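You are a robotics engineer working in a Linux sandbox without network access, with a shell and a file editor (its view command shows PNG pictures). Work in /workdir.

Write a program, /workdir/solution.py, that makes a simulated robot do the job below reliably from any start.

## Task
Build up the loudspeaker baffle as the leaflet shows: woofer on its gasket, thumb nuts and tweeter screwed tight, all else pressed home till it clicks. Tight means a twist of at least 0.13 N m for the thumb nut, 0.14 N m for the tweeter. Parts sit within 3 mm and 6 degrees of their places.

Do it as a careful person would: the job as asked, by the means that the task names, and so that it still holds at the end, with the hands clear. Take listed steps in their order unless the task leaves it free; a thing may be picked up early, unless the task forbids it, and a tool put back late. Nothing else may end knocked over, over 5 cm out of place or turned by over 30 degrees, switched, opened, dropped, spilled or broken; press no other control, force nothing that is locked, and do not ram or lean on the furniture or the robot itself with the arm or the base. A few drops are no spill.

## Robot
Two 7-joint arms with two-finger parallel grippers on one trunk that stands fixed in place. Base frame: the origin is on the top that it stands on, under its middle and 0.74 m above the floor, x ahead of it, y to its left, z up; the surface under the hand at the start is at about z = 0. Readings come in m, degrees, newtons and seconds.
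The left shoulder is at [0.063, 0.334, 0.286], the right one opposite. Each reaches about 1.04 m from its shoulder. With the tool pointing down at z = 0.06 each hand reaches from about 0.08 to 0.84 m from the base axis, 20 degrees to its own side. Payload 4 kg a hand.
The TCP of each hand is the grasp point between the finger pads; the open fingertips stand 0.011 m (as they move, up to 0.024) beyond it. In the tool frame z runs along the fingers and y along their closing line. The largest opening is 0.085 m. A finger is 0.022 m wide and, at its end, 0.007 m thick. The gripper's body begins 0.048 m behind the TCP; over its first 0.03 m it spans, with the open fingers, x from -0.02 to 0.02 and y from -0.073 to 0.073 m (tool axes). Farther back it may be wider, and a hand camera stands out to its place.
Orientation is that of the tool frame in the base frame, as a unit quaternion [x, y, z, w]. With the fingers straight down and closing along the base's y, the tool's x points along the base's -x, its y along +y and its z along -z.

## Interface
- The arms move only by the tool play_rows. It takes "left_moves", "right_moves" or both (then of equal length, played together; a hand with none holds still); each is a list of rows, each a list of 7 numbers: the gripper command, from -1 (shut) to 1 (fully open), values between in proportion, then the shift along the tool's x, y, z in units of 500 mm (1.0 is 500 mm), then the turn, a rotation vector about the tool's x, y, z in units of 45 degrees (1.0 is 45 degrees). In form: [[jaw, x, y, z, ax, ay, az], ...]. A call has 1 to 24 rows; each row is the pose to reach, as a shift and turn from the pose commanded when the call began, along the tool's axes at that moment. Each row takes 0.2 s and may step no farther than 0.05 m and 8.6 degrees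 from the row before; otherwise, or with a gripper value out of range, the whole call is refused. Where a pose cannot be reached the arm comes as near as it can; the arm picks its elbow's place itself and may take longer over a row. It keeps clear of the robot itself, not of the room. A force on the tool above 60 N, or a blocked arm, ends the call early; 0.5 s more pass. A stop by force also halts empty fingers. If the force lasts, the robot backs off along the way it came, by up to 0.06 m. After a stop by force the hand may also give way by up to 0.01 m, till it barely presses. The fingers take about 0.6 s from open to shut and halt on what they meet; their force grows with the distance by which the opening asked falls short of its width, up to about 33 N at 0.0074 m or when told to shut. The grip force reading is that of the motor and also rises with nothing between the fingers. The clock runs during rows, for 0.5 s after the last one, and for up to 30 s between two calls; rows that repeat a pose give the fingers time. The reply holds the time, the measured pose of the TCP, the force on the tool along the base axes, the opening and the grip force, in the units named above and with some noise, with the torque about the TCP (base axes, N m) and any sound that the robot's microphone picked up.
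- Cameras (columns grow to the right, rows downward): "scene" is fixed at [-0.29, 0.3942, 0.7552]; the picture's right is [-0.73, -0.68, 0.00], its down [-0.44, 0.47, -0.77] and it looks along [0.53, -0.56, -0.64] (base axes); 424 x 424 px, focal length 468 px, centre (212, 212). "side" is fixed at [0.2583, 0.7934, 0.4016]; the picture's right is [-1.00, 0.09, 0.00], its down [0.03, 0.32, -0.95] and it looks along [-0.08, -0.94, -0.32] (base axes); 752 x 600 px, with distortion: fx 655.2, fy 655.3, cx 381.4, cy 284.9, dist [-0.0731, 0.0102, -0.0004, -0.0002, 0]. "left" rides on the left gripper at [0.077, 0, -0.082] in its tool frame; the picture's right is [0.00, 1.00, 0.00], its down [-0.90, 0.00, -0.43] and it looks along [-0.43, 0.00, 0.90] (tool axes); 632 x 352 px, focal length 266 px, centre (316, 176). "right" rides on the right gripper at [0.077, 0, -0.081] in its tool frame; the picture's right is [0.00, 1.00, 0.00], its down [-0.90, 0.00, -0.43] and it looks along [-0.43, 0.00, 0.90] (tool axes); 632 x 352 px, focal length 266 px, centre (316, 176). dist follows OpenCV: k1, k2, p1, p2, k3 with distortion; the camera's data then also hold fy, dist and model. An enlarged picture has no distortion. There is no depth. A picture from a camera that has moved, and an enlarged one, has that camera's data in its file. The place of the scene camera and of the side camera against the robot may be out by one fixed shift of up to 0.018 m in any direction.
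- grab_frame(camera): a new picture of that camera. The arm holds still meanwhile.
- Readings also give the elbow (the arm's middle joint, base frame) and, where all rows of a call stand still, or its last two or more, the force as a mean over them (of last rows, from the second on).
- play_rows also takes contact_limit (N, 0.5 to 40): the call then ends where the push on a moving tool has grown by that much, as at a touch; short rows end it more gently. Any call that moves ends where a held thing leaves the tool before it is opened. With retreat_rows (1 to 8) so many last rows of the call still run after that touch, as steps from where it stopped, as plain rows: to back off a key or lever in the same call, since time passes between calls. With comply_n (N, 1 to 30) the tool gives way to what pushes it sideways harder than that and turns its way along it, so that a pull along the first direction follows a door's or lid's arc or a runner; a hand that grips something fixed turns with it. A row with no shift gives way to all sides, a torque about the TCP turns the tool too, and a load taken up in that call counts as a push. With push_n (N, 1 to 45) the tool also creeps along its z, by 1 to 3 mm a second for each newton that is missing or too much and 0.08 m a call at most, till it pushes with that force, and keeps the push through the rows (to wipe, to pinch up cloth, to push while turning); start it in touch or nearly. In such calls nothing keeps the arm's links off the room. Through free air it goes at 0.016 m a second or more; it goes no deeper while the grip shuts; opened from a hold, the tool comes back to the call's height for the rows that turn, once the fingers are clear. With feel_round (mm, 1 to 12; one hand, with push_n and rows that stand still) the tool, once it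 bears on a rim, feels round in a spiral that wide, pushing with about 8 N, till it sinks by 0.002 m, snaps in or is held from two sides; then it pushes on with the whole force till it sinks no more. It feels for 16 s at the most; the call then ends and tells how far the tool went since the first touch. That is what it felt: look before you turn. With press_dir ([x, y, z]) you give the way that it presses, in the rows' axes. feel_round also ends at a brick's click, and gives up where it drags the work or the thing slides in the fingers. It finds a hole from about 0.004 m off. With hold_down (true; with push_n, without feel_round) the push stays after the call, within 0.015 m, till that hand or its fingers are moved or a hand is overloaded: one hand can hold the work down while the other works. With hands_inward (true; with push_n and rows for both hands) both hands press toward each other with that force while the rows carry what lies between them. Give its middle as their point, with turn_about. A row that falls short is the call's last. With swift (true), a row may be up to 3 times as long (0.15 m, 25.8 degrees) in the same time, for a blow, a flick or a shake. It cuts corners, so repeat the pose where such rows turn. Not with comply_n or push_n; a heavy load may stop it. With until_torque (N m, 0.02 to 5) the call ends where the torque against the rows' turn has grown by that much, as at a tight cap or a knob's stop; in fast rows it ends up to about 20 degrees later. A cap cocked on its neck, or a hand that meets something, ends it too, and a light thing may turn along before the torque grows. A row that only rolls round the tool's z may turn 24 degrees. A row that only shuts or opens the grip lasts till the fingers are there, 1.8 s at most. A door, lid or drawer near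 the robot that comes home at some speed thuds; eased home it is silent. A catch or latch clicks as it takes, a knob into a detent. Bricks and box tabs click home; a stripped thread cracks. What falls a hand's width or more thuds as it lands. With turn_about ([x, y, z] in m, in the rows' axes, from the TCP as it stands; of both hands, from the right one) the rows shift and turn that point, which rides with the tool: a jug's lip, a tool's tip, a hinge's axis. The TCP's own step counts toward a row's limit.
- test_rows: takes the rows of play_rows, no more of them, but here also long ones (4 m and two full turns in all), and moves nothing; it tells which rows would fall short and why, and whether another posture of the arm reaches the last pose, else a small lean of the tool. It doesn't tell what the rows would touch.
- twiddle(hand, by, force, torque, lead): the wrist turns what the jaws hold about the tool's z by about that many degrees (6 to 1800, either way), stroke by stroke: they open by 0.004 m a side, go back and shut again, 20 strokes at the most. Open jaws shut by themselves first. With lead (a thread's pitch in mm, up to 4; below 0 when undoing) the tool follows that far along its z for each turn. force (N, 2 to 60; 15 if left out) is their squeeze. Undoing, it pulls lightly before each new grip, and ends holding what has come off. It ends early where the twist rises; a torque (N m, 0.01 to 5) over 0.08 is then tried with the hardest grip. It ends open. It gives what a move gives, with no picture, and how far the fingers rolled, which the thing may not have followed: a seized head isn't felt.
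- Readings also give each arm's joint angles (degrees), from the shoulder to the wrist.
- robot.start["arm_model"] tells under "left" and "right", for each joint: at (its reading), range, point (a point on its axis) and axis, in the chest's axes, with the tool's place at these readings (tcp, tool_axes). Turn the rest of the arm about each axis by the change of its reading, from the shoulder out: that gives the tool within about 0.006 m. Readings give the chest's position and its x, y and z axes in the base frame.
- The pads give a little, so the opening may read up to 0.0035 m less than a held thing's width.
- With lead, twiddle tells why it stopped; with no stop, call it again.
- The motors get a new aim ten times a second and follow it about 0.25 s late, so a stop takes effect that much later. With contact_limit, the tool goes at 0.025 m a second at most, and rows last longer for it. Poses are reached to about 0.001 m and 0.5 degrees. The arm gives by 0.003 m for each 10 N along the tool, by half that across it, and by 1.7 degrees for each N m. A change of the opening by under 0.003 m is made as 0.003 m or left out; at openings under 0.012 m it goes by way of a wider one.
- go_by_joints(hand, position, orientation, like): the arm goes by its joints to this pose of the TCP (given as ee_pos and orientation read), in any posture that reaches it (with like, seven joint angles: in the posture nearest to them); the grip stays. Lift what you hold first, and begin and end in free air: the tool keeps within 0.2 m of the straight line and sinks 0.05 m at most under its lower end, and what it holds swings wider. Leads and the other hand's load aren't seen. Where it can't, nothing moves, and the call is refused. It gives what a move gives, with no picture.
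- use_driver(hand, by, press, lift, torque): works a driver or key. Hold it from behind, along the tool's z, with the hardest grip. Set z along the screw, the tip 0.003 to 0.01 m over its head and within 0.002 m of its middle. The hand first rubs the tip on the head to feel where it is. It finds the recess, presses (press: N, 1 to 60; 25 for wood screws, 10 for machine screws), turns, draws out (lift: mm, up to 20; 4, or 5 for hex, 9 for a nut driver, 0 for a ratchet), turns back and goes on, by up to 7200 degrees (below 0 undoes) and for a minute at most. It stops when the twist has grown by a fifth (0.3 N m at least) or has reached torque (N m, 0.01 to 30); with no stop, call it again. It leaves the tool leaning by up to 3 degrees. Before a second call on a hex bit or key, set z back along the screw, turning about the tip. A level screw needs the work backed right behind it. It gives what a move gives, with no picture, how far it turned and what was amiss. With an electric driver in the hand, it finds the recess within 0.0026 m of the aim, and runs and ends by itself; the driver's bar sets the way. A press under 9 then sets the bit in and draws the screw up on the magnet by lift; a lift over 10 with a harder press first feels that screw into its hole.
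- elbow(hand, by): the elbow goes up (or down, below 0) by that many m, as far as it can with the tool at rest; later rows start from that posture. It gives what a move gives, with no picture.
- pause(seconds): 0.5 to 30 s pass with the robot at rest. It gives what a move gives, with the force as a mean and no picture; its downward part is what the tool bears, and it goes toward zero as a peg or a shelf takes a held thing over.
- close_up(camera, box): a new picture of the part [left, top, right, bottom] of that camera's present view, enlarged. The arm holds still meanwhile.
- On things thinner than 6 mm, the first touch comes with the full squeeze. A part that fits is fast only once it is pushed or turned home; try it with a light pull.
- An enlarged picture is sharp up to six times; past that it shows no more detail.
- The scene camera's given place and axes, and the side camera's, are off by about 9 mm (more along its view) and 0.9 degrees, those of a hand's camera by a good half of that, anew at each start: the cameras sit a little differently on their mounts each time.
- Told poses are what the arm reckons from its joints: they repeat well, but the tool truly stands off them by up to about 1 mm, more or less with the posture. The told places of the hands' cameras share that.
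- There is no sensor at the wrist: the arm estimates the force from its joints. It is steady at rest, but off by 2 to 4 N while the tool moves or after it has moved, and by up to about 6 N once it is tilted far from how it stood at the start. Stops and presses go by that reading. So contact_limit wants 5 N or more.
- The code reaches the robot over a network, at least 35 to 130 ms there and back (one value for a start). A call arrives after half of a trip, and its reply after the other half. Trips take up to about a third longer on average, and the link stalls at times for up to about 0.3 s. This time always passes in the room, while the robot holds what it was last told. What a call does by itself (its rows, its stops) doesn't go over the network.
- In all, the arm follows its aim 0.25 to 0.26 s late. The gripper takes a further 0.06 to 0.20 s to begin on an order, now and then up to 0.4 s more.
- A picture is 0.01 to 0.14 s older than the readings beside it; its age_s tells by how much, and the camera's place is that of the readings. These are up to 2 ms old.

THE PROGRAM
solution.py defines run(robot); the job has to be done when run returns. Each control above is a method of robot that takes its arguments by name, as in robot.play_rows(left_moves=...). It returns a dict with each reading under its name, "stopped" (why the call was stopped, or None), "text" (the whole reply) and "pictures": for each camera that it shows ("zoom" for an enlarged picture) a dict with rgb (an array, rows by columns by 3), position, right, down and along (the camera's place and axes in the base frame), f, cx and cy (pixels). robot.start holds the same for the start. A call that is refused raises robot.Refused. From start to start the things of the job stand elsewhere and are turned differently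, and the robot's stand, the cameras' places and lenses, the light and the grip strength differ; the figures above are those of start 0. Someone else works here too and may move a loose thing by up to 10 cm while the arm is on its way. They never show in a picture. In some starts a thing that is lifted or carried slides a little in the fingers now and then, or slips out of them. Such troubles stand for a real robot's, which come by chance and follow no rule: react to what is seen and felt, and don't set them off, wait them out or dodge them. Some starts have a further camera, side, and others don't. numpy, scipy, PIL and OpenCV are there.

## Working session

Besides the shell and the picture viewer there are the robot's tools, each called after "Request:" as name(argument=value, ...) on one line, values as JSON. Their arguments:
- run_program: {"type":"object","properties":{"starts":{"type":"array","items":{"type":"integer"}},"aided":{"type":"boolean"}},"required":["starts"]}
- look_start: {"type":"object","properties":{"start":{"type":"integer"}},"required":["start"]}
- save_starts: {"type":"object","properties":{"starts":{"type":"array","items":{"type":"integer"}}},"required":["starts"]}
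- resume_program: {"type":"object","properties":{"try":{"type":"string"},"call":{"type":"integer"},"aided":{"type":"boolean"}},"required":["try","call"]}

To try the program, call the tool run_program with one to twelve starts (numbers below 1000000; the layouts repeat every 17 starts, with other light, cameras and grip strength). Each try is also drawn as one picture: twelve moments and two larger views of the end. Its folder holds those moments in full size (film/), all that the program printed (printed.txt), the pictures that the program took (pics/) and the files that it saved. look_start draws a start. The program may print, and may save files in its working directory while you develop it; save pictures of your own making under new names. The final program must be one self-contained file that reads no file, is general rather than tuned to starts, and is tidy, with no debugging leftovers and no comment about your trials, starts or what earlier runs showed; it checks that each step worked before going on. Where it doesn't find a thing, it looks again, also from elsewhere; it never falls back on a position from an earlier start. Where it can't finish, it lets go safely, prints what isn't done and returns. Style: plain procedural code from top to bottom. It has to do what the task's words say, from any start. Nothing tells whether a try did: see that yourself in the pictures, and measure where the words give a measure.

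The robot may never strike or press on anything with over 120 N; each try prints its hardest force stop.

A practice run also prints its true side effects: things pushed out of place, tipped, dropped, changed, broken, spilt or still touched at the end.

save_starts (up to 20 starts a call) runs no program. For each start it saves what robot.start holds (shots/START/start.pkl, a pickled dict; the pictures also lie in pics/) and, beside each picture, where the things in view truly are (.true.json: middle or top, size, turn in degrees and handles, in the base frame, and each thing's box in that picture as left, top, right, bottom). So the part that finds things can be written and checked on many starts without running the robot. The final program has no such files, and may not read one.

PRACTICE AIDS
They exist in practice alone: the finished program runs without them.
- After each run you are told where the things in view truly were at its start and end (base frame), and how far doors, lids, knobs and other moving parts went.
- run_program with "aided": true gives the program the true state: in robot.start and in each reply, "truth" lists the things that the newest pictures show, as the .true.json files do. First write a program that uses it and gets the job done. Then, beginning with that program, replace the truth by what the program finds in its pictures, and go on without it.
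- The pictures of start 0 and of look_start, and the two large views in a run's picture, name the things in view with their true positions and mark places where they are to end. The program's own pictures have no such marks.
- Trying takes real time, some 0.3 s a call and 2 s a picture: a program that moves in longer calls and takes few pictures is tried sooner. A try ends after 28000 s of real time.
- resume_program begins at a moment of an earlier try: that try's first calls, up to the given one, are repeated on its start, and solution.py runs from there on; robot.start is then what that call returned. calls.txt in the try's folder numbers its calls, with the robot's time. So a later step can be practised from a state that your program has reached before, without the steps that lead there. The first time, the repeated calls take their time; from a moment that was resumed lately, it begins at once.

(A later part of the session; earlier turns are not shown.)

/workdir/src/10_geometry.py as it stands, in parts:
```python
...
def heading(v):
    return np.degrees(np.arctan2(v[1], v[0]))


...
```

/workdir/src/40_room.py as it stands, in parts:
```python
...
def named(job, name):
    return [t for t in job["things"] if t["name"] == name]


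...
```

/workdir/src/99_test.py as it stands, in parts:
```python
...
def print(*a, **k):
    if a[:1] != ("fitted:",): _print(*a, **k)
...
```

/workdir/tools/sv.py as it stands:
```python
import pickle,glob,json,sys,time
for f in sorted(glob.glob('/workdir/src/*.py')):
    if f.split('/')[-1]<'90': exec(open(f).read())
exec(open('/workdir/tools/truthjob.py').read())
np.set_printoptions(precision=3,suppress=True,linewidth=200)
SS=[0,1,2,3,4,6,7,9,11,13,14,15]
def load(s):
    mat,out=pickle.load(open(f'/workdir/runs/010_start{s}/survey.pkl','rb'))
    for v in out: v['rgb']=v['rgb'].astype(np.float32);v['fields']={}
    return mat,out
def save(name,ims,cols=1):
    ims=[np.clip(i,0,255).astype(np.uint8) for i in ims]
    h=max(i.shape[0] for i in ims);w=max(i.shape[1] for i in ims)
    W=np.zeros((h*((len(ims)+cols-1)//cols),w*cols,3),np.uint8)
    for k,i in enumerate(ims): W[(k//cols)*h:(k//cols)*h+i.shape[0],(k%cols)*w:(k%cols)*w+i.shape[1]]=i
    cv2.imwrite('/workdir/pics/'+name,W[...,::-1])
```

View /workdir/pics/leaftex.png

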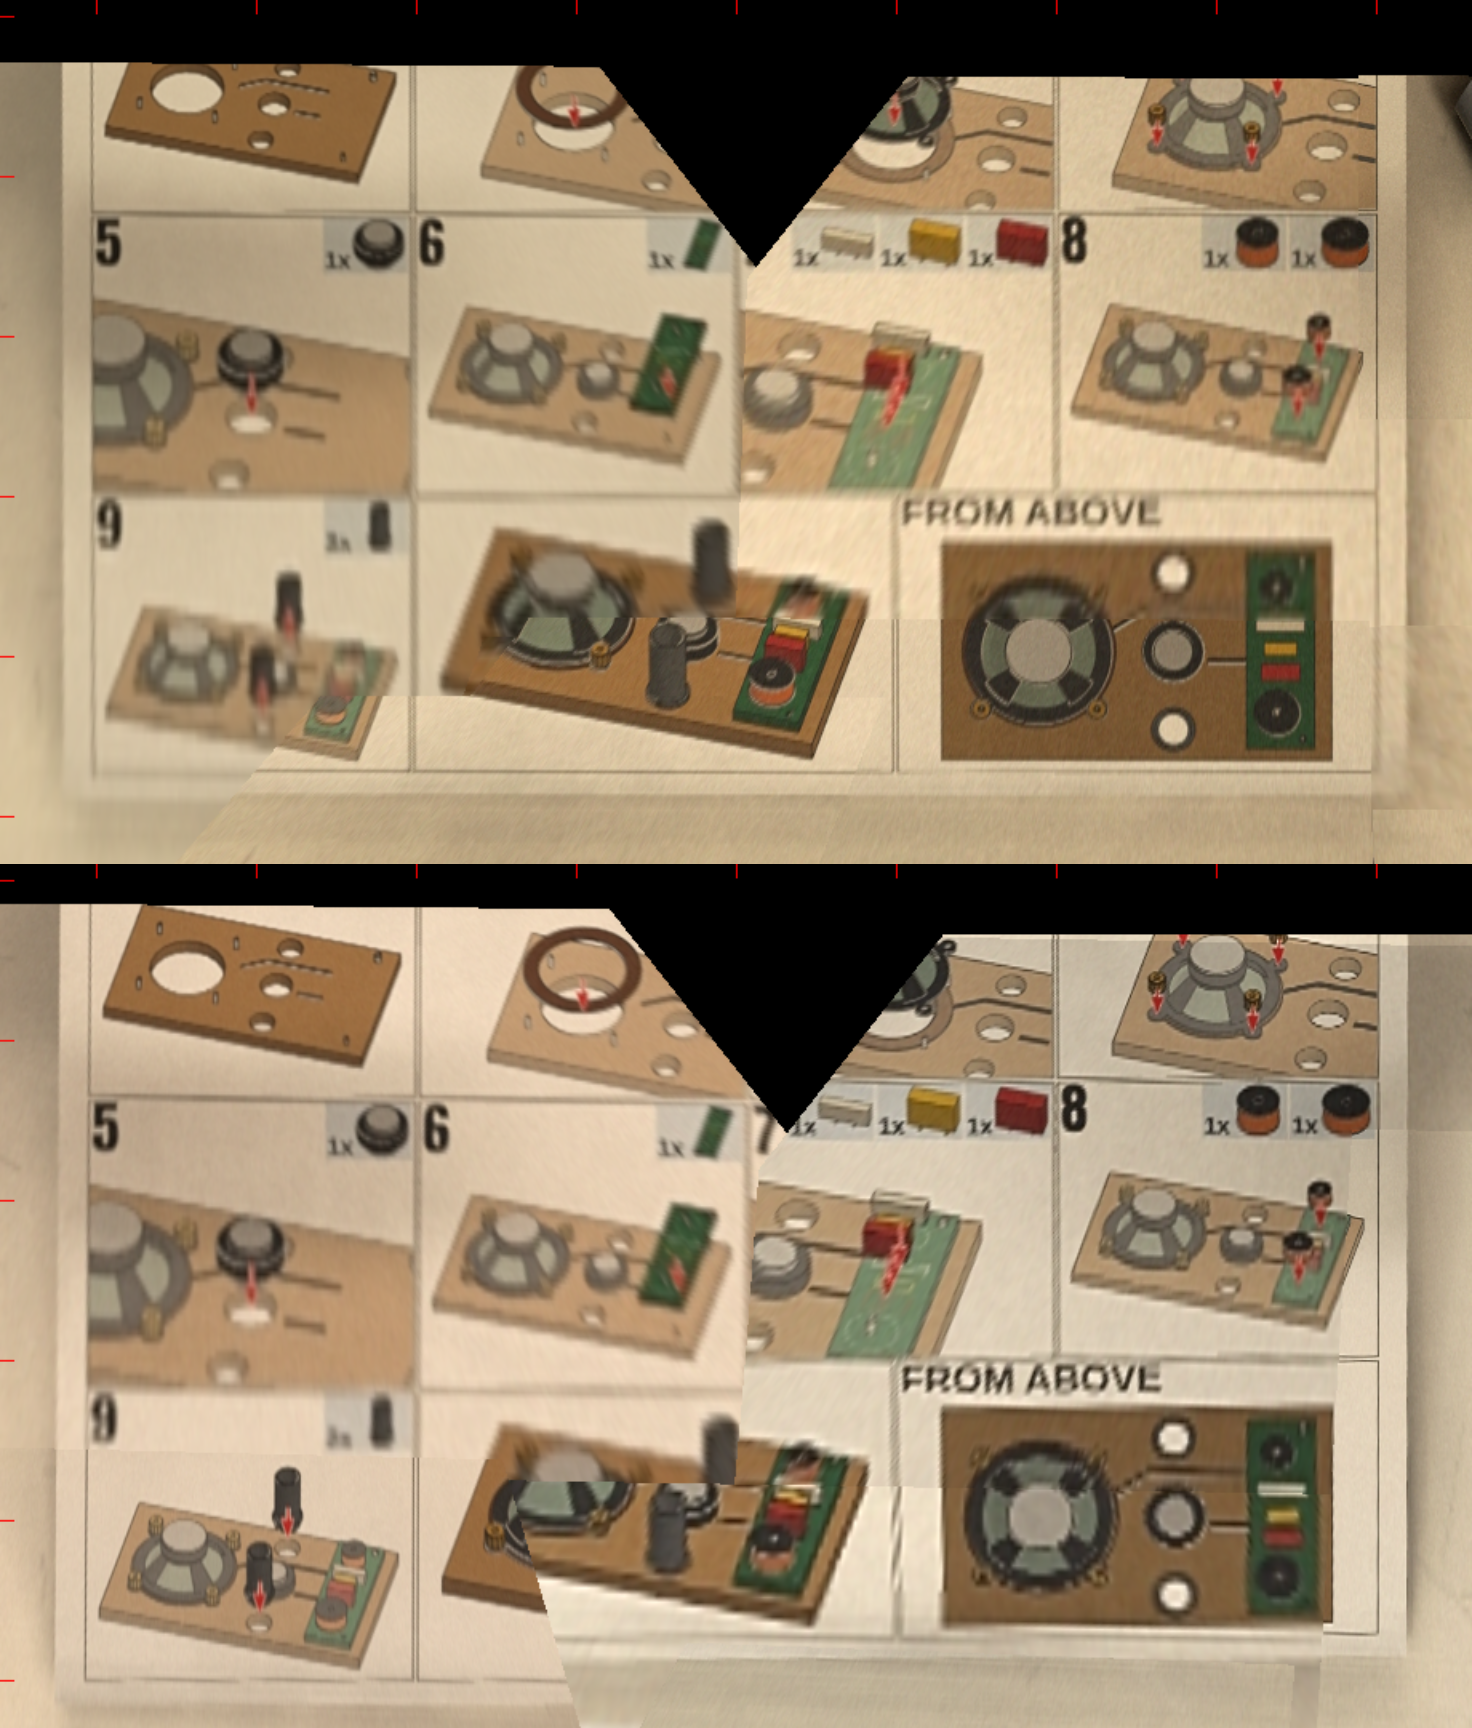

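```bash
cd /workdir && nproc; f(){ grep -v "   fit" runs/025_start$1/log.txt | grep -B$3 -A$4 "$2" | cut -c1-250; echo ..........; }; f 42 "no way leads there" 6 3; f 42 "fell short" 7 1; f 43 "its place is not seen" 32 0
```

```text
2
288 rows l 1  t=941.8 p=[126.9, -271.4, 76.9] F=[-0.4, -0.3, 1.3] w=32.8 
289 rows l 3 {'contact_limit': 12} t=943.0 p=[124.5, -269.7, 68.0] F=[-1.5, -1.6, 0.8] w=32.8 
290 rows l 3 {'contact_limit': 7} t=945.0 p=[124.5, -270.3, 31.7] F=[-1.6, -0.1, -0.6] w=32.8 
291 rows l 1  t=946.2 p=[124.7, -270.3, 31.9] F=[-1.5, -0.8, 0.2] w=16.4 
292 rows l 4  t=947.7 p=[125.3, -270.2, 76.7] F=[-0.5, -1.3, -0.7] w=16.4 
293 test_rows l 24   left hand would fall short: row 7, 8 (row 7: the arm would meet the other arm; short by 0.022 m and 0.0 degrees; another posture of the arm reaches the last pose)
TROUBLE no way leads there
294 test_rows l 1   every row is in reach
295 rows l 1  t=948.7 p=[125.1, -269.8, 76.2] F=[-1.2, -0.3, -0.7] w=16.4 
296 close_up l  {'box': [168, 128, 453, 287]}  
--
PUSH 20: 0.7 (-0.0 -0.6)
597 rows l 1  t=1621.6 p=[333.4, -305.4, 55.7] F=[0.9, -0.6, 1.6] w=47.6 
598 rows l 4  t=1623.0 p=[334.2, -304.6, 87.8] F=[2.6, 0.3, 0.5] w=47.6 
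599 rows l 3 {'contact_limit': 12} t=1624.0 p=[333.8, -305.4, 91.9] F=[1.4, -0.7, 0.9] w=47.6 left hand out of reach, approached as far as the arm can: row 2 (row 2: the arm would meet the other arm; short by 0.009 m and 0.0 degrees)
600 rows l 3 {'contact_limit': 12} t=1626.8 p=[333.7, -305.0, 101.1] F=[2.2, -0.2, 0.4] w=47.6 
601 test_rows l 24   left hand would fall short: row 1, 2, 3, 4, 5, 6, 7, 8 (row 1: the arm would meet the other arm; short by 0.02 m and 0.0 degrees; another posture of the arm reaches the last pose)
TROUBLE no way leads there
602 test_rows l 24   left hand would fall short: row 1, 2, 3, 4, 5, 6, 7, 8 (row 1: the arm would meet the other arm; short by 0.02 m and 0.0 degrees; another posture of the arm reaches the last pose)
603 test_rows r 13   every row is in reach
604 rows r 13  t=1630.5 p=[356.2, -533.0, 300.3] F=[1.8, 1.0, -0.6] w=84.8 j=[-33, 8, 2, 99, 0, 73, 1] 
..........
784 rows r 3 {'contact_limit': 12} t=1906.3 p=[322.6, -208.6, 89.2] F=[0.5, 0.3, 2.2] w=29.1 
785 close_up r  {'box': [24, 23, 612, 351]}  
786 close_up l  {'box': [0, 114, 426, 352]}  
787 rows r 3 {'contact_limit': 12} t=1908.1 p=[322.3, -208.4, 88.9] F=[-0.5, -1.1, 7.0] w=29.1 
788 rows r 3 {'contact_limit': 12} t=1909.3 p=[322.7, -208.6, 88.9] F=[-0.9, -1.3, 15.5] w=29.1 
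789 rows r 3 {'contact_limit': 12} t=1910.5 p=[322.3, -208.4, 88.9] F=[-0.6, -1.3, 23.0] w=29.1 
790 rows r 3 {'contact_limit': 12} t=1911.7 p=[322.5, -208.6, 88.9] F=[-2.5, -2.1, 30.8] w=29.1 
TROUBLE the hand fell short
791 test_rows l 24   every row is in reach
..........
188 rows r 3 {'contact_limit': 7} t=462.9 p=[424.5, -61.6, 60.4] F=[-0.9, -1.1, -1.1] w=32.0 
189 twiddle r  {'by': 1800, 'force': 15, 'torque': 0.2, 'lead': 0.8} t=523.0 p=[424.7, -61.6, 57.2] F=[-0.3, -0.4, -2.2] w=24.8 j=[66, 46, 47, 106, -44, 49, -173] fingers rolled: 850.0 | strokes: 6
190 twiddle r  {'by': 1800, 'force': 15, 'torque': 0.2, 'lead': 0.8} t=593.2 p=[424.6, -60.8, 55.4] F=[-0.1, 0.1, -2.3] w=24.8 j=[67, 46, 49, 106, -46, 49, -172] fingers rolled: 900.0 | strokes: 6
191 twiddle r  {'by': 1800, 'force': 15, 'torque': 0.2, 'lead': 0.8} t=645.4 p=[424.8, -61.0, 53.3] F=[-0.2, 0.0, -1.6] w=24.8 j=[44, 38, 11, 105, -11, 36, -56] fingers rolled: 392.0 | strokes: 5 | stopped: the twist at the wrist rose to the torque a
192 rows r 2  t=646.6 p=[424.8, -61.1, 53.5] F=[-0.2, -0.5, -0.6] w=32.8 
193 rows r 1  t=647.9 p=[424.8, -61.1, 53.2] F=[0.6, 0.1, -0.7] w=16.8 
194 rows r 10  t=650.6 p=[424.4, -61.2, 53.0] F=[-1.3, -2.3, -1.5] w=15.9 j=[54, 40, 26, 106, -26, 39, -98] 
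195 rows r 1  t=651.7 p=[425.0, -60.7, 53.1] F=[0.1, 0.2, -2.2] w=32.8 
196 rows r 3  t=653.0 p=[424.4, -61.2, 89.5] F=[-0.6, -0.9, -1.4] w=32.8 
197 rows r 3  t=654.3 p=[424.8, -61.5, 89.4] F=[-1.1, 0.0, -2.1] w=32.8 
198 rows r 2  t=655.3 p=[424.5, -61.5, 98.3] F=[-2.3, 0.1, -3.3] w=32.8 
199 rows r 1  t=656.6 p=[424.7, -61.5, 98.5] F=[-2.5, 0.4, -3.2] w=0.0 
200 rows r 2 {'contact_limit': 7} t=658.2 p=[424.5, -61.7, 74.3] F=[-1.8, -1.2, -1.6] w=0.0 
201 rows r 17 {'contact_limit': 5} t=662.3 p=[424.5, -61.5, 62.0] F=[-1.3, -0.7, 1.4] w=0.0 j=[37, 38, 1, 104, -1, 38, -82] stopped in row 17 (right hand): the force on the tool changed by as much as was asked; the commanded pose now lies on the row'
TOP -0.3
202 rows r 4  t=663.8 p=[424.9, -61.2, 105.3] F=[0.1, -1.5, -0.9] w=0.0 
=== STEP 4 nut real 1219
203 test_rows r 24   every row is in reach
PLAN nut r final 0.8 0 0 [175.0, 45.0, 0.0]
204 test_rows r 21   every row is in reach
205 rows r 20  t=671.7 p=[174.4, 45.1, 73.7] F=[1.1, 0.0, 1.1] w=84.8 j=[56, 34, -24, 114, 23, 36, -35] 
206 rows r 1  t=672.5 p=[174.6, 45.4, 74.2] F=[1.0, 0.0, 1.1] w=85.3 
207 close_up r  {'box': [242, 137, 382, 215]}  
208 rows r 1  t=674.5 p=[174.6, 45.3, 74.2] F=[0.9, 0.1, 1.1] w=32.4 
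209 rows r 3 {'contact_limit': 12} t=675.7 p=[171.7, 47.2, 65.4] F=[2.1, 0.4, 1.9] w=32.4 
210 rows r 3 {'contact_limit': 7} t=677.8 p=[172.2, 46.7, 29.3] F=[1.6, 1.0, 0.6] w=32.4 
211 rows r 1  t=678.9 p=[172.2, 46.6, 29.3] F=[1.6, 1.0, 0.6] w=16.8 
212 rows r 4  t=680.3 p=[172.6, 46.9, 74.9] F=[0.2, -1.2, -3.0] w=16.8 
213 test_rows r 14   every row is in reach
214 rows r 14  t=684.0 p=[425.7, 34.0, 74.2] F=[0.3, -1.0, -0.1] w=16.8 j=[34, 44, -17, 90, 16, 49, -29] 
215 rows r 3 {'contact_limit': 12} t=685.2 p=[426.1, 33.2, 69.0] F=[-0.1, -0.6, 0.4] w=16.8 
216 close_up r  {'box': [165, 127, 458, 290]}  
TROUBLE its place is not seen
..........
```

```bash
cd /workdir && awk '/^=== STEP 8/,/^=== STEP 9/' runs/025_start41/log.txt | grep -vE "test_rows|fit (tube|baffle)" | cut -c1-200 | awk '!/   fit/ || (++n<14)' | head -120
```

```text
=== STEP 8 treble capacitor real 2366
PLAN treble capacitor l final 11.8 55 -35 [346.0, -473.0, 5.0]
360 rows l 12  t=1274.7 p=[310.3, -422.6, 49.9] F=[0.4, 1.5, 1.2] w=85.1 j=[102, 69, 42, 83, 12, -11, -59] 
361 close_up l  {'box': [243, 155, 403, 244]}  
   fit treble capacitor 0.74 moved [-0.8, 0.4, -0.0] [-0.0, 0.0, -0.7] at [345.2, -472.3, 5.0]
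   fit treble capacitor 0.73 moved [0.1, -0.5, 0.0] [-0.0, -0.0, -1.1] at [345.1, -472.3, 5.0]
362 rows l 1  t=1276.2 p=[310.2, -422.8, 50.0] F=[0.3, 1.5, 1.2] w=37.6 
363 rows l 3 {'contact_limit': 12} t=1277.5 p=[312.4, -426.8, 45.0] F=[-0.6, 1.9, 0.5] w=37.6 
364 rows l 3 {'contact_limit': 7} t=1279.5 p=[330.1, -450.4, 24.5] F=[-0.5, 1.8, 0.1] w=37.6 
365 rows l 1  t=1280.7 p=[329.9, -450.2, 24.4] F=[0.0, 1.5, -0.4] w=26.9 
366 rows l 4  t=1282.1 p=[308.6, -421.0, 50.1] F=[-0.7, 0.7, -0.7] w=26.9 
368 rows l 20  t=1287.0 p=[351.9, -225.3, 80.6] F=[-0.1, 1.9, 0.8] w=26.9 j=[75, 51, -5, 84, 54, 48, 54] 
369 rows l 5  t=1288.6 p=[352.9, -206.7, 75.8] F=[0.9, 1.8, 0.5] w=26.9 
372 rows r 13  t=1292.9 p=[478.1, -255.3, 82.5] F=[0.5, -2.9, -0.9] w=85.1 j=[7, 37, 10, 103, -24, 51, -102] 
WATCH True -60 38 195
373 rows l 3 {'contact_limit': 12} t=1294.1 p=[353.9, -206.5, 70.7] F=[-0.1, 1.3, 0.1] w=26.9 
374 rows l 3 {'contact_limit': 12} t=1295.3 p=[352.8, -206.6, 70.9] F=[-0.8, -0.2, -0.2] w=26.9 
375 close_up l  {'box': [156, 136, 494, 324]}  
   fit board 0.95 moved [0.6, -0.5, -0.2] [0.0, 0.0, -0.1] at [371.4, -206.9, 18.5]
   fit board 0.96 moved [0.2, -0.0, -0.0] [0.0, 0.0, -0.1] at [371.5, -206.9, 18.5]
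376 close_up r  {'box': [361, 83, 626, 231]}  
   fit board 0.58 moved [-0.3, 0.6, -0.3] [-0.0, 0.0, 0.1] at [371.2, -206.3, 18.2]
   fit board 0.94 moved [0.4, -0.4, 0.4] [-0.0, 0.1, -0.1] at [370.4, -206.6, 18.8]
   fit board 0.94 moved [-0.0, 0.0, -0.0] [-0.0, 0.0, 0.0] at [370.4, -206.6, 18.8]
   fit treble capacitor 0.83 moved [-0.2, 0.0, 0.3] [0.0, 0.5, 0.0] at [372.5, -206.8, 43.9]
377 rows l 3 {'contact_limit': 12} t=1297.4 p=[353.4, -206.4, 66.5] F=[-1.4, 2.1, 1.3] w=26.9 
378 rows l 3 {'contact_limit': 12} t=1298.6 p=[353.3, -206.5, 66.6] F=[-0.5, 2.6, 0.0] w=26.9 
379 rows l 19 {'contact_limit': 5} t=1303.0 p=[354.0, -206.8, 57.5] F=[-0.7, 2.2, 1.9] w=26.9 j=[75, 53, -6, 85, 56, 50, 62] 
LOWER 0.1
380 rows l 6 {'push_n': 9, 'press_dir': [0.58, 0.0, 0.81]} t=1304.9 p=[354.0, -207.4, 57.0] F=[-1.7, 4.7, 9.3] w=26.9 
PUSH 9: -0.4 (0.7 -0.6)
381 rows l 6 {'push_n': 14, 'press_dir': [0.59, 0.0, 0.81]} t=1306.7 p=[354.1, -207.8, 56.9] F=[-3.1, 5.5, 15.2] w=26.9 
PUSH 14: -0.5 (0.8 -1.0)
382 rows l 6 {'push_n': 20, 'press_dir': [0.59, 0.01, 0.81]} t=1308.5 p=[354.4, -207.9, 56.8] F=[-3.3, 6.6, 20.2] w=26.9 
PUSH 20: -0.6 (1.1 -1.1)
383 rows l 6 {'push_n': 27, 'press_dir': [0.59, 0.01, 0.81]} t=1310.3 p=[354.8, -208.3, 56.2] F=[-3.7, 7.8, 27.1] w=26.9 
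PUSH 27: -1.2 (1.5 -1.5)
384 rows l 1  t=1312.0 p=[354.6, -208.3, 56.1] F=[-0.4, 2.2, 1.2] w=42.9 
385 rows l 4  t=1313.4 p=[353.9, -207.1, 82.9] F=[-2.3, -0.1, -1.0] w=42.9 
386 rows l 3 {'contact_limit': 12} t=1315.0 p=[355.1, -208.5, 101.6] F=[0.3, 1.7, 1.0] w=42.9 
388 rows r 13  t=1318.4 p=[356.8, -533.6, 300.6] F=[2.7, 0.1, 0.1] w=85.1 j=[-30, 8, 6, 99, -1, 73, 2] 
391 rows l 7  t=1320.6 p=[374.0, -207.0, 119.7] F=[0.9, 0.9, -0.3] w=85.1 
392 grab_frame l    
393 close_up l  {'box': [212, 122, 435, 246]}  
   fit board 0.75 moved [-0.4, -0.1, 0.6] [0.0, 0.0, 0.0] at [370.7, -206.9, 18.6]
   fit board 1.00 moved [0.0, -0.0, 0.5] [0.0, 0.0, 0.0] at [372.0, -206.8, 18.5]
   fit board 1.00 moved [-0.1, -0.0, 0.1] [0.0, 0.0, 0.0] at [371.9, -206.9, 18.6]
   fit treble capacitor 0.41 moved [0.1, -0.0, 1.1] [-0.0, -0.1, 0.0] at [373.6, -206.9, 31.7]
   fit treble capacitor 0.41 moved [0.1, -0.0, 0.5] [-0.0, -0.1, 0.0] at [373.6, -206.9, 31.8]
SEAT None
TROUBLE the part is not on its place
394 rows l 1  t=1322.8 p=[373.8, -207.0, 119.7] F=[0.9, 0.9, -0.3] w=15.7 
395 rows l 2  t=1323.8 p=[373.8, -207.0, 119.7] F=[0.9, 0.9, -0.3] w=15.7 
397 rows l 20  t=1329.4 p=[527.6, 288.3, 286.9] F=[-0.3, 2.2, 0.3] w=15.7 j=[2, 23, -4, 81, 1, 76, 43] 
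398 rows l 12  t=1332.4 p=[357.1, 532.5, 300.4] F=[0.1, 1.5, 1.4] w=15.7 j=[-17, 8, 20, 100, -3, 73, 3] 
401 rows r 10  t=1335.2 p=[393.6, -206.5, 329.2] F=[0.6, -2.5, -1.4] w=85.1 j=[5, 7, -18, 95, 2, 78, -23] 
402 close_up r  {'box': [105, 0, 527, 235]}  
MOVED ['tube']
405 rows r 8  t=1343.6 p=[356.9, -27.9, 186.2] F=[0.9, -1.9, -0.6] w=85.1 
406 close_up r  {'box': [194, 90, 432, 223]}  
EXAMINE 406 tube 0.32 [343, -32, 18] t93 s0 None 58s
409 rows r 16  t=1377.8 p=[200.9, -510.8, 167.4] F=[1.9, -1.1, -1.4] w=85.1 j=[-51, 2, 2, 135, 0, 43, 52] 
410 close_up r  {'box': [194, 90, 433, 223]}  
EXAMINE 410 tube 0.37 [178, -516, 21] t81 s12 None 74s
413 rows r 11  t=1411.3 p=[522.5, -389.6, 167.0] F=[-0.5, -0.8, -0.5] w=85.1 j=[-14, 30, -9, 94, 6, 56, 2] 
414 close_up r  {'box': [194, 91, 433, 224]}  
EXAMINE 414 tube 0.62 [518, -392, 18] t92 s22 None 88s
417 rows r 8  t=1443.9 p=[388.9, -207.6, 112.8] F=[2.0, 0.6, -0.5] w=85.1 
418 close_up r  {'box': [241, 140, 388, 222]}  
EXAMINE 418 treble capacitor 0.80 [374, -208, 45] t179 s1 None 69s
PLAN treble capacitor r detour 11.7 -46 45 [374.0, -208.0, 51.0]
421 rows r 8  t=1476.4 p=[396.4, -207.8, 102.1] F=[-0.2, -1.3, -0.6] w=85.1 
422 close_up r  {'box': [221, 90, 408, 194]}  
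423 rows r 1  t=1479.6 p=[396.5, -207.9, 102.1] F=[-0.2, -1.3, -0.6] w=43.5 
424 rows r 3 {'contact_limit': 12} t=1480.8 p=[396.3, -208.1, 91.7] F=[1.3, -0.8, -1.1] w=43.5 
425 rows r 3 {'contact_limit': 7} t=1482.9 p=[396.0, -208.2, 55.6] F=[1.1, -1.7, -0.2] w=43.5 
426 rows r 1  t=1484.1 p=[396.2, -208.2, 55.8] F=[2.5, 0.1, -0.9] w=26.9 
427 rows r 4  t=1485.5 p=[396.7, -208.2, 101.7] F=[1.1, -1.8, -2.1] w=26.9 
429 rows r 17  t=1489.7 p=[436.3, -312.9, 71.2] F=[-0.2, 0.0, -1.7] w=26.9 j=[-71, 60, -56, 130, 4, 10, 88] 
430 close_up r  {'box': [161, 141, 466, 310]}  
431 rows r 2  t=1490.9 p=[437.1, -310.1, 63.9] F=[-0.3, -1.9, 0.1] w=26.9 
432 rows r 3 {'contact_limit': 6} t=1492.9 p=[436.9, -310.6, 33.7] F=[-0.5, -0.2, -0.4] w=26.9 
433 rows r 13 {'contact_limit': 5} t=1495.1 p=[437.3, -310.9, 30.0] F=[0.3, -1.1, -0.4] w=26.9 j=[-61, 58, -48, 130, 5, 3, 86] stopped in row 8 (right hand): the force on the tool changed by as much a
434 rows r 1  t=1496.3 p=[437.3, -310.9, 30.0] F=[0.3, -1.2, -0.3] w=42.9 
435 rows r 4  t=1497.7 p=[437.5, -310.8, 71.6] F=[1.1, -1.0, -1.7] w=42.9 
437 rows r 15  t=1502.6 p=[359.1, -532.8, 301.5] F=[0.8, -0.3, -0.2] w=42.9 j=[-53, 10, -23, 98, 4, 74, -4] 
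PLAN treble capacitor l final 4.5 -40 50 [439.0, -308.0, 5.0]
440 rows l 20  t=1508.3 p=[534.0, -153.4, 342.4] F=[-1.0, 1.4, 0.1] w=85.1 j=[31, 46, 2, 39, -35, 87, -87] 
441 rows l 13  t=1512.2 p=[450.5, -288.2, 70.8] F=[-0.1, 0.6, 0.0] w=85.1 j=[41, 66, -2, 52, -43, 61, -81] 
442 close_up l  {'box': [245, 105, 403, 193]}  
443 rows l 1  t=1513.8 p=[450.5, -288.2, 70.9] F=[-0.1, 0.6, 0.2] w=43.5 
444 rows l 3 {'contact_limit': 12} t=1515.0 p=[450.6, -288.3, 63.3] F=[0.8, 2.1, 0.7] w=43.5 
445 rows l 3 {'contact_limit': 7} t=1517.0 p=[451.2, -288.5, 26.6] F=[-0.5, 0.4, 0.8] w=43.5 
446 rows l 1  t=1518.6 p=[451.3, -288.5, 26.8] F=[-0.3, 1.7, 0.1] w=26.9 
447 rows l 4  t=1520.7 p=[451.4, -288.6, 69.9] F=[-0.1, 1.1, 0.6] w=26.9 
449 rows l 20  t=1526.2 p=[351.3, -207.4, 72.7] F=[-1.3, 0.5, 1.6] w=26.9 j=[102, 59, 31, 88, 39, 39, -117] 
452 rows r 13  t=1530.5 p=[479.6, -256.6, 80.8] F=[-0.9, -2.3, -0.6] w=85.1 j=[-5, 38, -8, 102, -11, 48, -114] 
WATCH True -60 38 195
453 rows l 3 {'contact_limit': 12} t=1531.7 p=[351.6, -206.7, 67.1] F=[0.6, 1.0, 1.0] w=26.9 
454 close_up l  {'box': [199, 162, 451, 302]}  
455 close_up r  {'box': [365, 84, 632, 232]}  
456 rows l 3 {'contact_limit': 12} t=1533.8 p=[350.9, -206.6, 65.7] F=[-0.2, 3.0, 1.9] w=26.9 
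457 close_up l  {'box': [195, 161, 455, 306]}  
458 close_up r  {'box': [365, 84, 632, 232]}  
459 rows l 3 {'contact_limit': 12} t=1535.7 p=[350.8, -206.6, 62.7] F=[-0.9, 2.4, -0.9] w=26.9 
460 rows l 19 {'contact_limit': 5} t=1538.0 p=[350.4, -206.8, 60.3] F=[-0.5, 0.3, 0.8] w=26.9 j=[102, 61, 29, 88, 43, 40, -122] stopped in row 9 (left hand): the force on the tool changed by as much a
LOWER 7.3
461 rows l 6 {'push_n': 9, 'press_dir': [-0.78, -0.0, 0.62]} t=1539.8 p=[350.4, -206.6, 58.3] F=[-3.2, 3.0, 8.8] w=26.9 
PUSH 9: 5.3 (-0.1 -0.0)
462 rows l 6 {'push_n': 14, 'press_dir': [-0.79, -0.0, 0.62]} t=1541.6 p=[350.5, -206.7, 53.5] F=[-4.6, 4.9, 12.8] w=26.9 heard: snap
PUSH 14: 0.5 (0.0 -0.1)
463 rows l 1  t=1543.0 p=[350.4, -206.6, 53.4] F=[-2.4, 2.7, 2.6] w=42.9 
464 rows l 4  t=1544.5 p=[350.6, -206.8, 92.2] F=[-1.5, 0.5, 0.2] w=42.9 
465 rows l 3 {'contact_limit': 12} t=1545.7 p=[350.3, -207.0, 98.5] F=[-2.1, 3.4, -2.3] w=42.9 
467 rows r 13  t=1549.0 p=[356.9, -533.5, 300.0] F=[-0.2, -0.2, -1.7] w=85.1 j=[-52, 9, -21, 98, 3, 73, -3] 
470 rows l 9  t=1551.7 p=[372.3, -207.1, 119.2] F=[-0.3, 2.5, 0.7] w=85.1 j=[57, 52, -7, 60, 6, 68, -62] 
471 grab_frame l    
472 close_up l  {'box': [218, 128, 426, 244]}  
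SEAT [0.0, 0.0, 1.0]
473 rows l 2  t=1554.0 p=[372.9, -206.9, 112.2] F=[0.8, 0.8, 1.4] w=85.1 
```

```bash
cd /workdir && cat > /tmp/t8.py <<'E'
exec(open('/workdir/tools/sv.py').read())
for d in sorted(glob.glob('/workdir/runs/02[45]_start*')):
    S,_=pickle.load(open(d+'/state.pkl','rb'))
    h=[heading(named(pickle.loads(S[k][1]),'baffle')[0]['pose'][:3,0]) for k in sorted(S)]
    print(d[-11:],' '.join('%5.1f'%(x-h[0]) for x in h[2:]))
E
python /tmp/t8.py; cat src/96_torque.py | head -45; ls runs | tr '\n' ' ' | cut -c1-1500; grep -l "until_torque" runs/*/log.txt | head
```

```text
024_start29   0.0  -0.1  -1.0  -0.7  -1.2  -1.1  -1.1  -1.2  -1.2  -1.2  -1.5  -1.4  -1.4  -1.2
024_start30  -0.0   0.0  -0.5  -0.6  -1.2  -1.2  -2.1  -2.1  -2.1  -2.2  -2.4  -2.5  -2.2  -2.3
024_start31  -0.2  -1.3  -1.4  -1.0  -1.1  -1.4  -2.7  -2.7  -2.7  -2.8  -2.7  -2.7  -2.8  -2.7
024_start32   0.2   0.2  -0.7  -1.3  -1.0  -0.9  -1.6  -1.8  -1.7  -1.6  -1.5  -1.4  -1.7  -1.6
024_start33   0.0   0.2  -0.3  -0.2  -0.1  -0.3  -0.1  -0.1  -0.3  -0.4  -0.2  -0.5  -0.5  -0.3
024_start34  -0.2  -0.6  -0.6  -0.2  -0.6  -0.8  -1.0  -1.0  -1.1  -1.0  -1.5  -1.6  -1.2  -1.0
024_start35  -0.1  -0.1   0.1  -0.0  -0.1  -0.2  -0.5  -0.5  -0.5  -0.7  -0.6  -0.6  -0.3  -0.6
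024_start36   0.1   0.3   0.1   0.2   0.2  -0.4  -1.0  -1.0  -1.0  -1.0  -0.9  -0.9  -1.1  -1.1
024_start37   0.0  -0.2  -0.4  -0.5  -0.1   0.1  -0.1  -0.1  -0.1  -0.0   0.1  -0.2  -0.2  -0.3
024_start38  -0.2  -0.2  -0.7  -0.9  -1.2  -1.3  -1.5  -2.3  -2.3  -2.3  -2.4  -2.4  -2.7  -2.6
024_start39  -0.0   0.1  -0.9  -1.0  -0.8  -1.2  -3.4  -3.6  -3.7  -3.6  -3.6  -3.7  -3.5  -3.5
024_start40  -0.1  -0.6  -1.4  -0.3  -1.0  -0.7  -1.7  -1.6  -1.6  -1.5  -1.8  -1.8  -1.4  -1.7
025_start36   0.1   0.5   0.1   0.1   0.2  -0.4  -0.7  -0.6  -0.7  -0.7  -0.6  -0.7  -0.6  -0.0
025_start41   0.0  -0.2  -0.3  -0.1  -0.1   0.1  -0.2  -0.4  -0.4  -0.4  -0.4  -0.4  -0.4  -0.3
025_start42  -0.0   0.1  -0.2  -0.9  -1.3  -1.5  -2.3  -2.4  -2.4  -2.3  -2.5  -2.2  -2.1  -2.4
025_start43  -0.3   0.0  -0.3 -10.3 -11.0 -12.8 -13.8 -13.7 -13.8 -13.9 -13.9 -13.9 -14.0 -14.8
025_start44  -0.0  -0.1  -0.3  -0.6  -0.9  -1.1  -2.5  -2.5  -2.4  -2.8  -2.5  -2.4  -2.8  -2.6
025_start45   0.0   0.0  -0.3  -0.6  -0.6  -0.9  -1.1  -1.2  -1.3  -1.2  -1.2  -1.2  -1.2  -0.9
025_start46   0.0  -0.3  -1.2  -0.6  -0.6  -0.5  -0.8  -0.9  -0.9  -0.6  -0.9  -0.9  -1.0  -0.5
025_start47   0.1  -0.4  -1.0  -1.2  -1.2  -1.3  -2.0  -2.1  -2.1  -2.1  -2.1  -1.6  -2.0  -0.5
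025_start48  -0.1   0.2  -0.3  -0.5  -0.3  -0.6  -0.8  -0.7  -0.7  -0.8  -1.0  -0.9  -1.0  -0.2
025_start49   0.0  -0.1  -0.1  -0.4   0.2   0.3  -0.4  -0.2  -0.5  -0.5  -0.4  -0.5  -0.2  -0.2
025_start50   0.1  -0.1  -0.6  -0.8  -0.2  -0.6  -0.9  -1.0  -1.1  -1.1  -1.0  -1.0  -1.0  -1.0
025_start51  -0.2  -0.2  -0.4   0.3   0.0   0.1  -0.2  -0.2  -0.2  -0.3  -0.2   1.3   1.6   1.6
def true_yaws(job, hand):
    t = command(job, "grab_frame", camera=hand).get("truth", []); p = tool_pose(job, hand)[:2, 3]
    a = [x["yaw"] for x in t if ("nut" in x["name"] or "tweeter" in x["name"]) and np.linalg.norm(np.array(x["centre"][:2]) - p) < 0.01]
    b = [x["yaw"] for x in t if "baffle" in x["name"]]
    return a[:1], b[:1]
def nip_up(job, hand, degrees):
    nut = degrees > 15
    set_jaws(job, hand, 0); set_jaws(job, hand, 0); base = tool_pose(job, hand); q = 0.1
    def at_(): return heading((inverse(base) @ tool_pose(job, hand))[:2, 0])
    def go(a):
        d = a - at_(); play(job, hand, [job["aim"][hand] @ spin(Z, x) for x in np.linspace(0, d, int(abs(d) / 4) + 2)[1:]])
    out = ["first %s" % (true_yaws(job, hand),)]
    for a in ((-80, -40, -20, 0, 15, 30) if nut else (-60, -20, -10, 0, 8, 16, 24)):
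        qs = []
        for k in range(9):
            go(a - 3); command(job, "pause", seconds=1.0)
            r = play(job, hand, [job["aim"][hand] @ spin(Z, x) for x in np.arange(1, 7)], until_torque=round(q, 2))
            qs.append(q); q = max(0.02, q + (0.04 if r["stopped"] else -0.04) * (2 if k < 2 else 1))
        out.append("%d: %.2f %s" % (a, np.mean(qs[3:] + [q]), true_yaws(job, hand)))
    print("nut" if nut else "tweeter", hand, "; ".join(out))
def run(robot):
    job = new_job(robot)
    first = 0
    if RESUME:
        first, DBG["calls"], state = pickle.loads(base64.b64decode(RESUME)); job.update(pickle.loads(state))
        for h in SHOULDERS:
            if h not in job["lens"]: w = picture(job, h); job["lens"][h] = dict(f=w["f"], centre=w["centre"], size=np.array(w["rgb"].shape[1::-1]))
    else:
        get_ready(job)
        if missing(job): print("missing", missing(job))
    for k, step in enumerate(STEPS):
        if k < first or (ONLY and k not in ONLY): continue
        checkpoint(job, k); note("=== STEP", k, step[0])
        try: trouble = do_step(job, *step)
        except Exception: note(traceback.format_exc()); print("crash", k); break
        if trouble:
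            note("FAILED", trouble); print("failed", k, trouble)
            if STOP: break
            try: recover(job)
            except (RuntimeError, robot.Refused): break
    checkpoint(job, 99)
002_start0 003_start0 004_start0 004_start2 004_start3 004_start4 005_start0 006_start0 007_start0 008_start1 009_start0 009_start3 010_start0 010_start1 010_start11 010_start13 010_start14 010_start15 010_start2 010_start3 010_start4 010_start6 010_start7 010_start9 011_start0 011_start2 011_start3 011_start6 012_start0 013_start0 014_start0 015_start0 016_start0 017_start17 017_start18 017_start19 017_start20 017_start21 017_start22 017_start23 017_start24 017_start25 017_start26 017_start27 017_start28 018_start26 019_start26 020_start26 021_start20 021_start21 021_start25 022_start0 022_start1 022_start10 022_start11 022_start2 022_start3 022_start4 022_start5 022_start6 022_start7 022_start8 022_start9 023_start0 023_start10 023_start12 023_start13 023_start14 023_start16 023_start2 023_start4 023_start5 023_start6 023_start8 023_start9 024_start29 024_start30 024_start31 024_start32 024_start33 024_start34 024_start35 024_start36 024_start37 024_start38 024_start39 024_start40 025_start36 025_start41 025_start42 025_start43 025_start44 025_start45 025_start46 025_start47 025_start48 025_start49 025_start50 025_start51 
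runs/021_start20/log.txt
runs/021_start21/log.txt
runs/021_start25/log.txt
```

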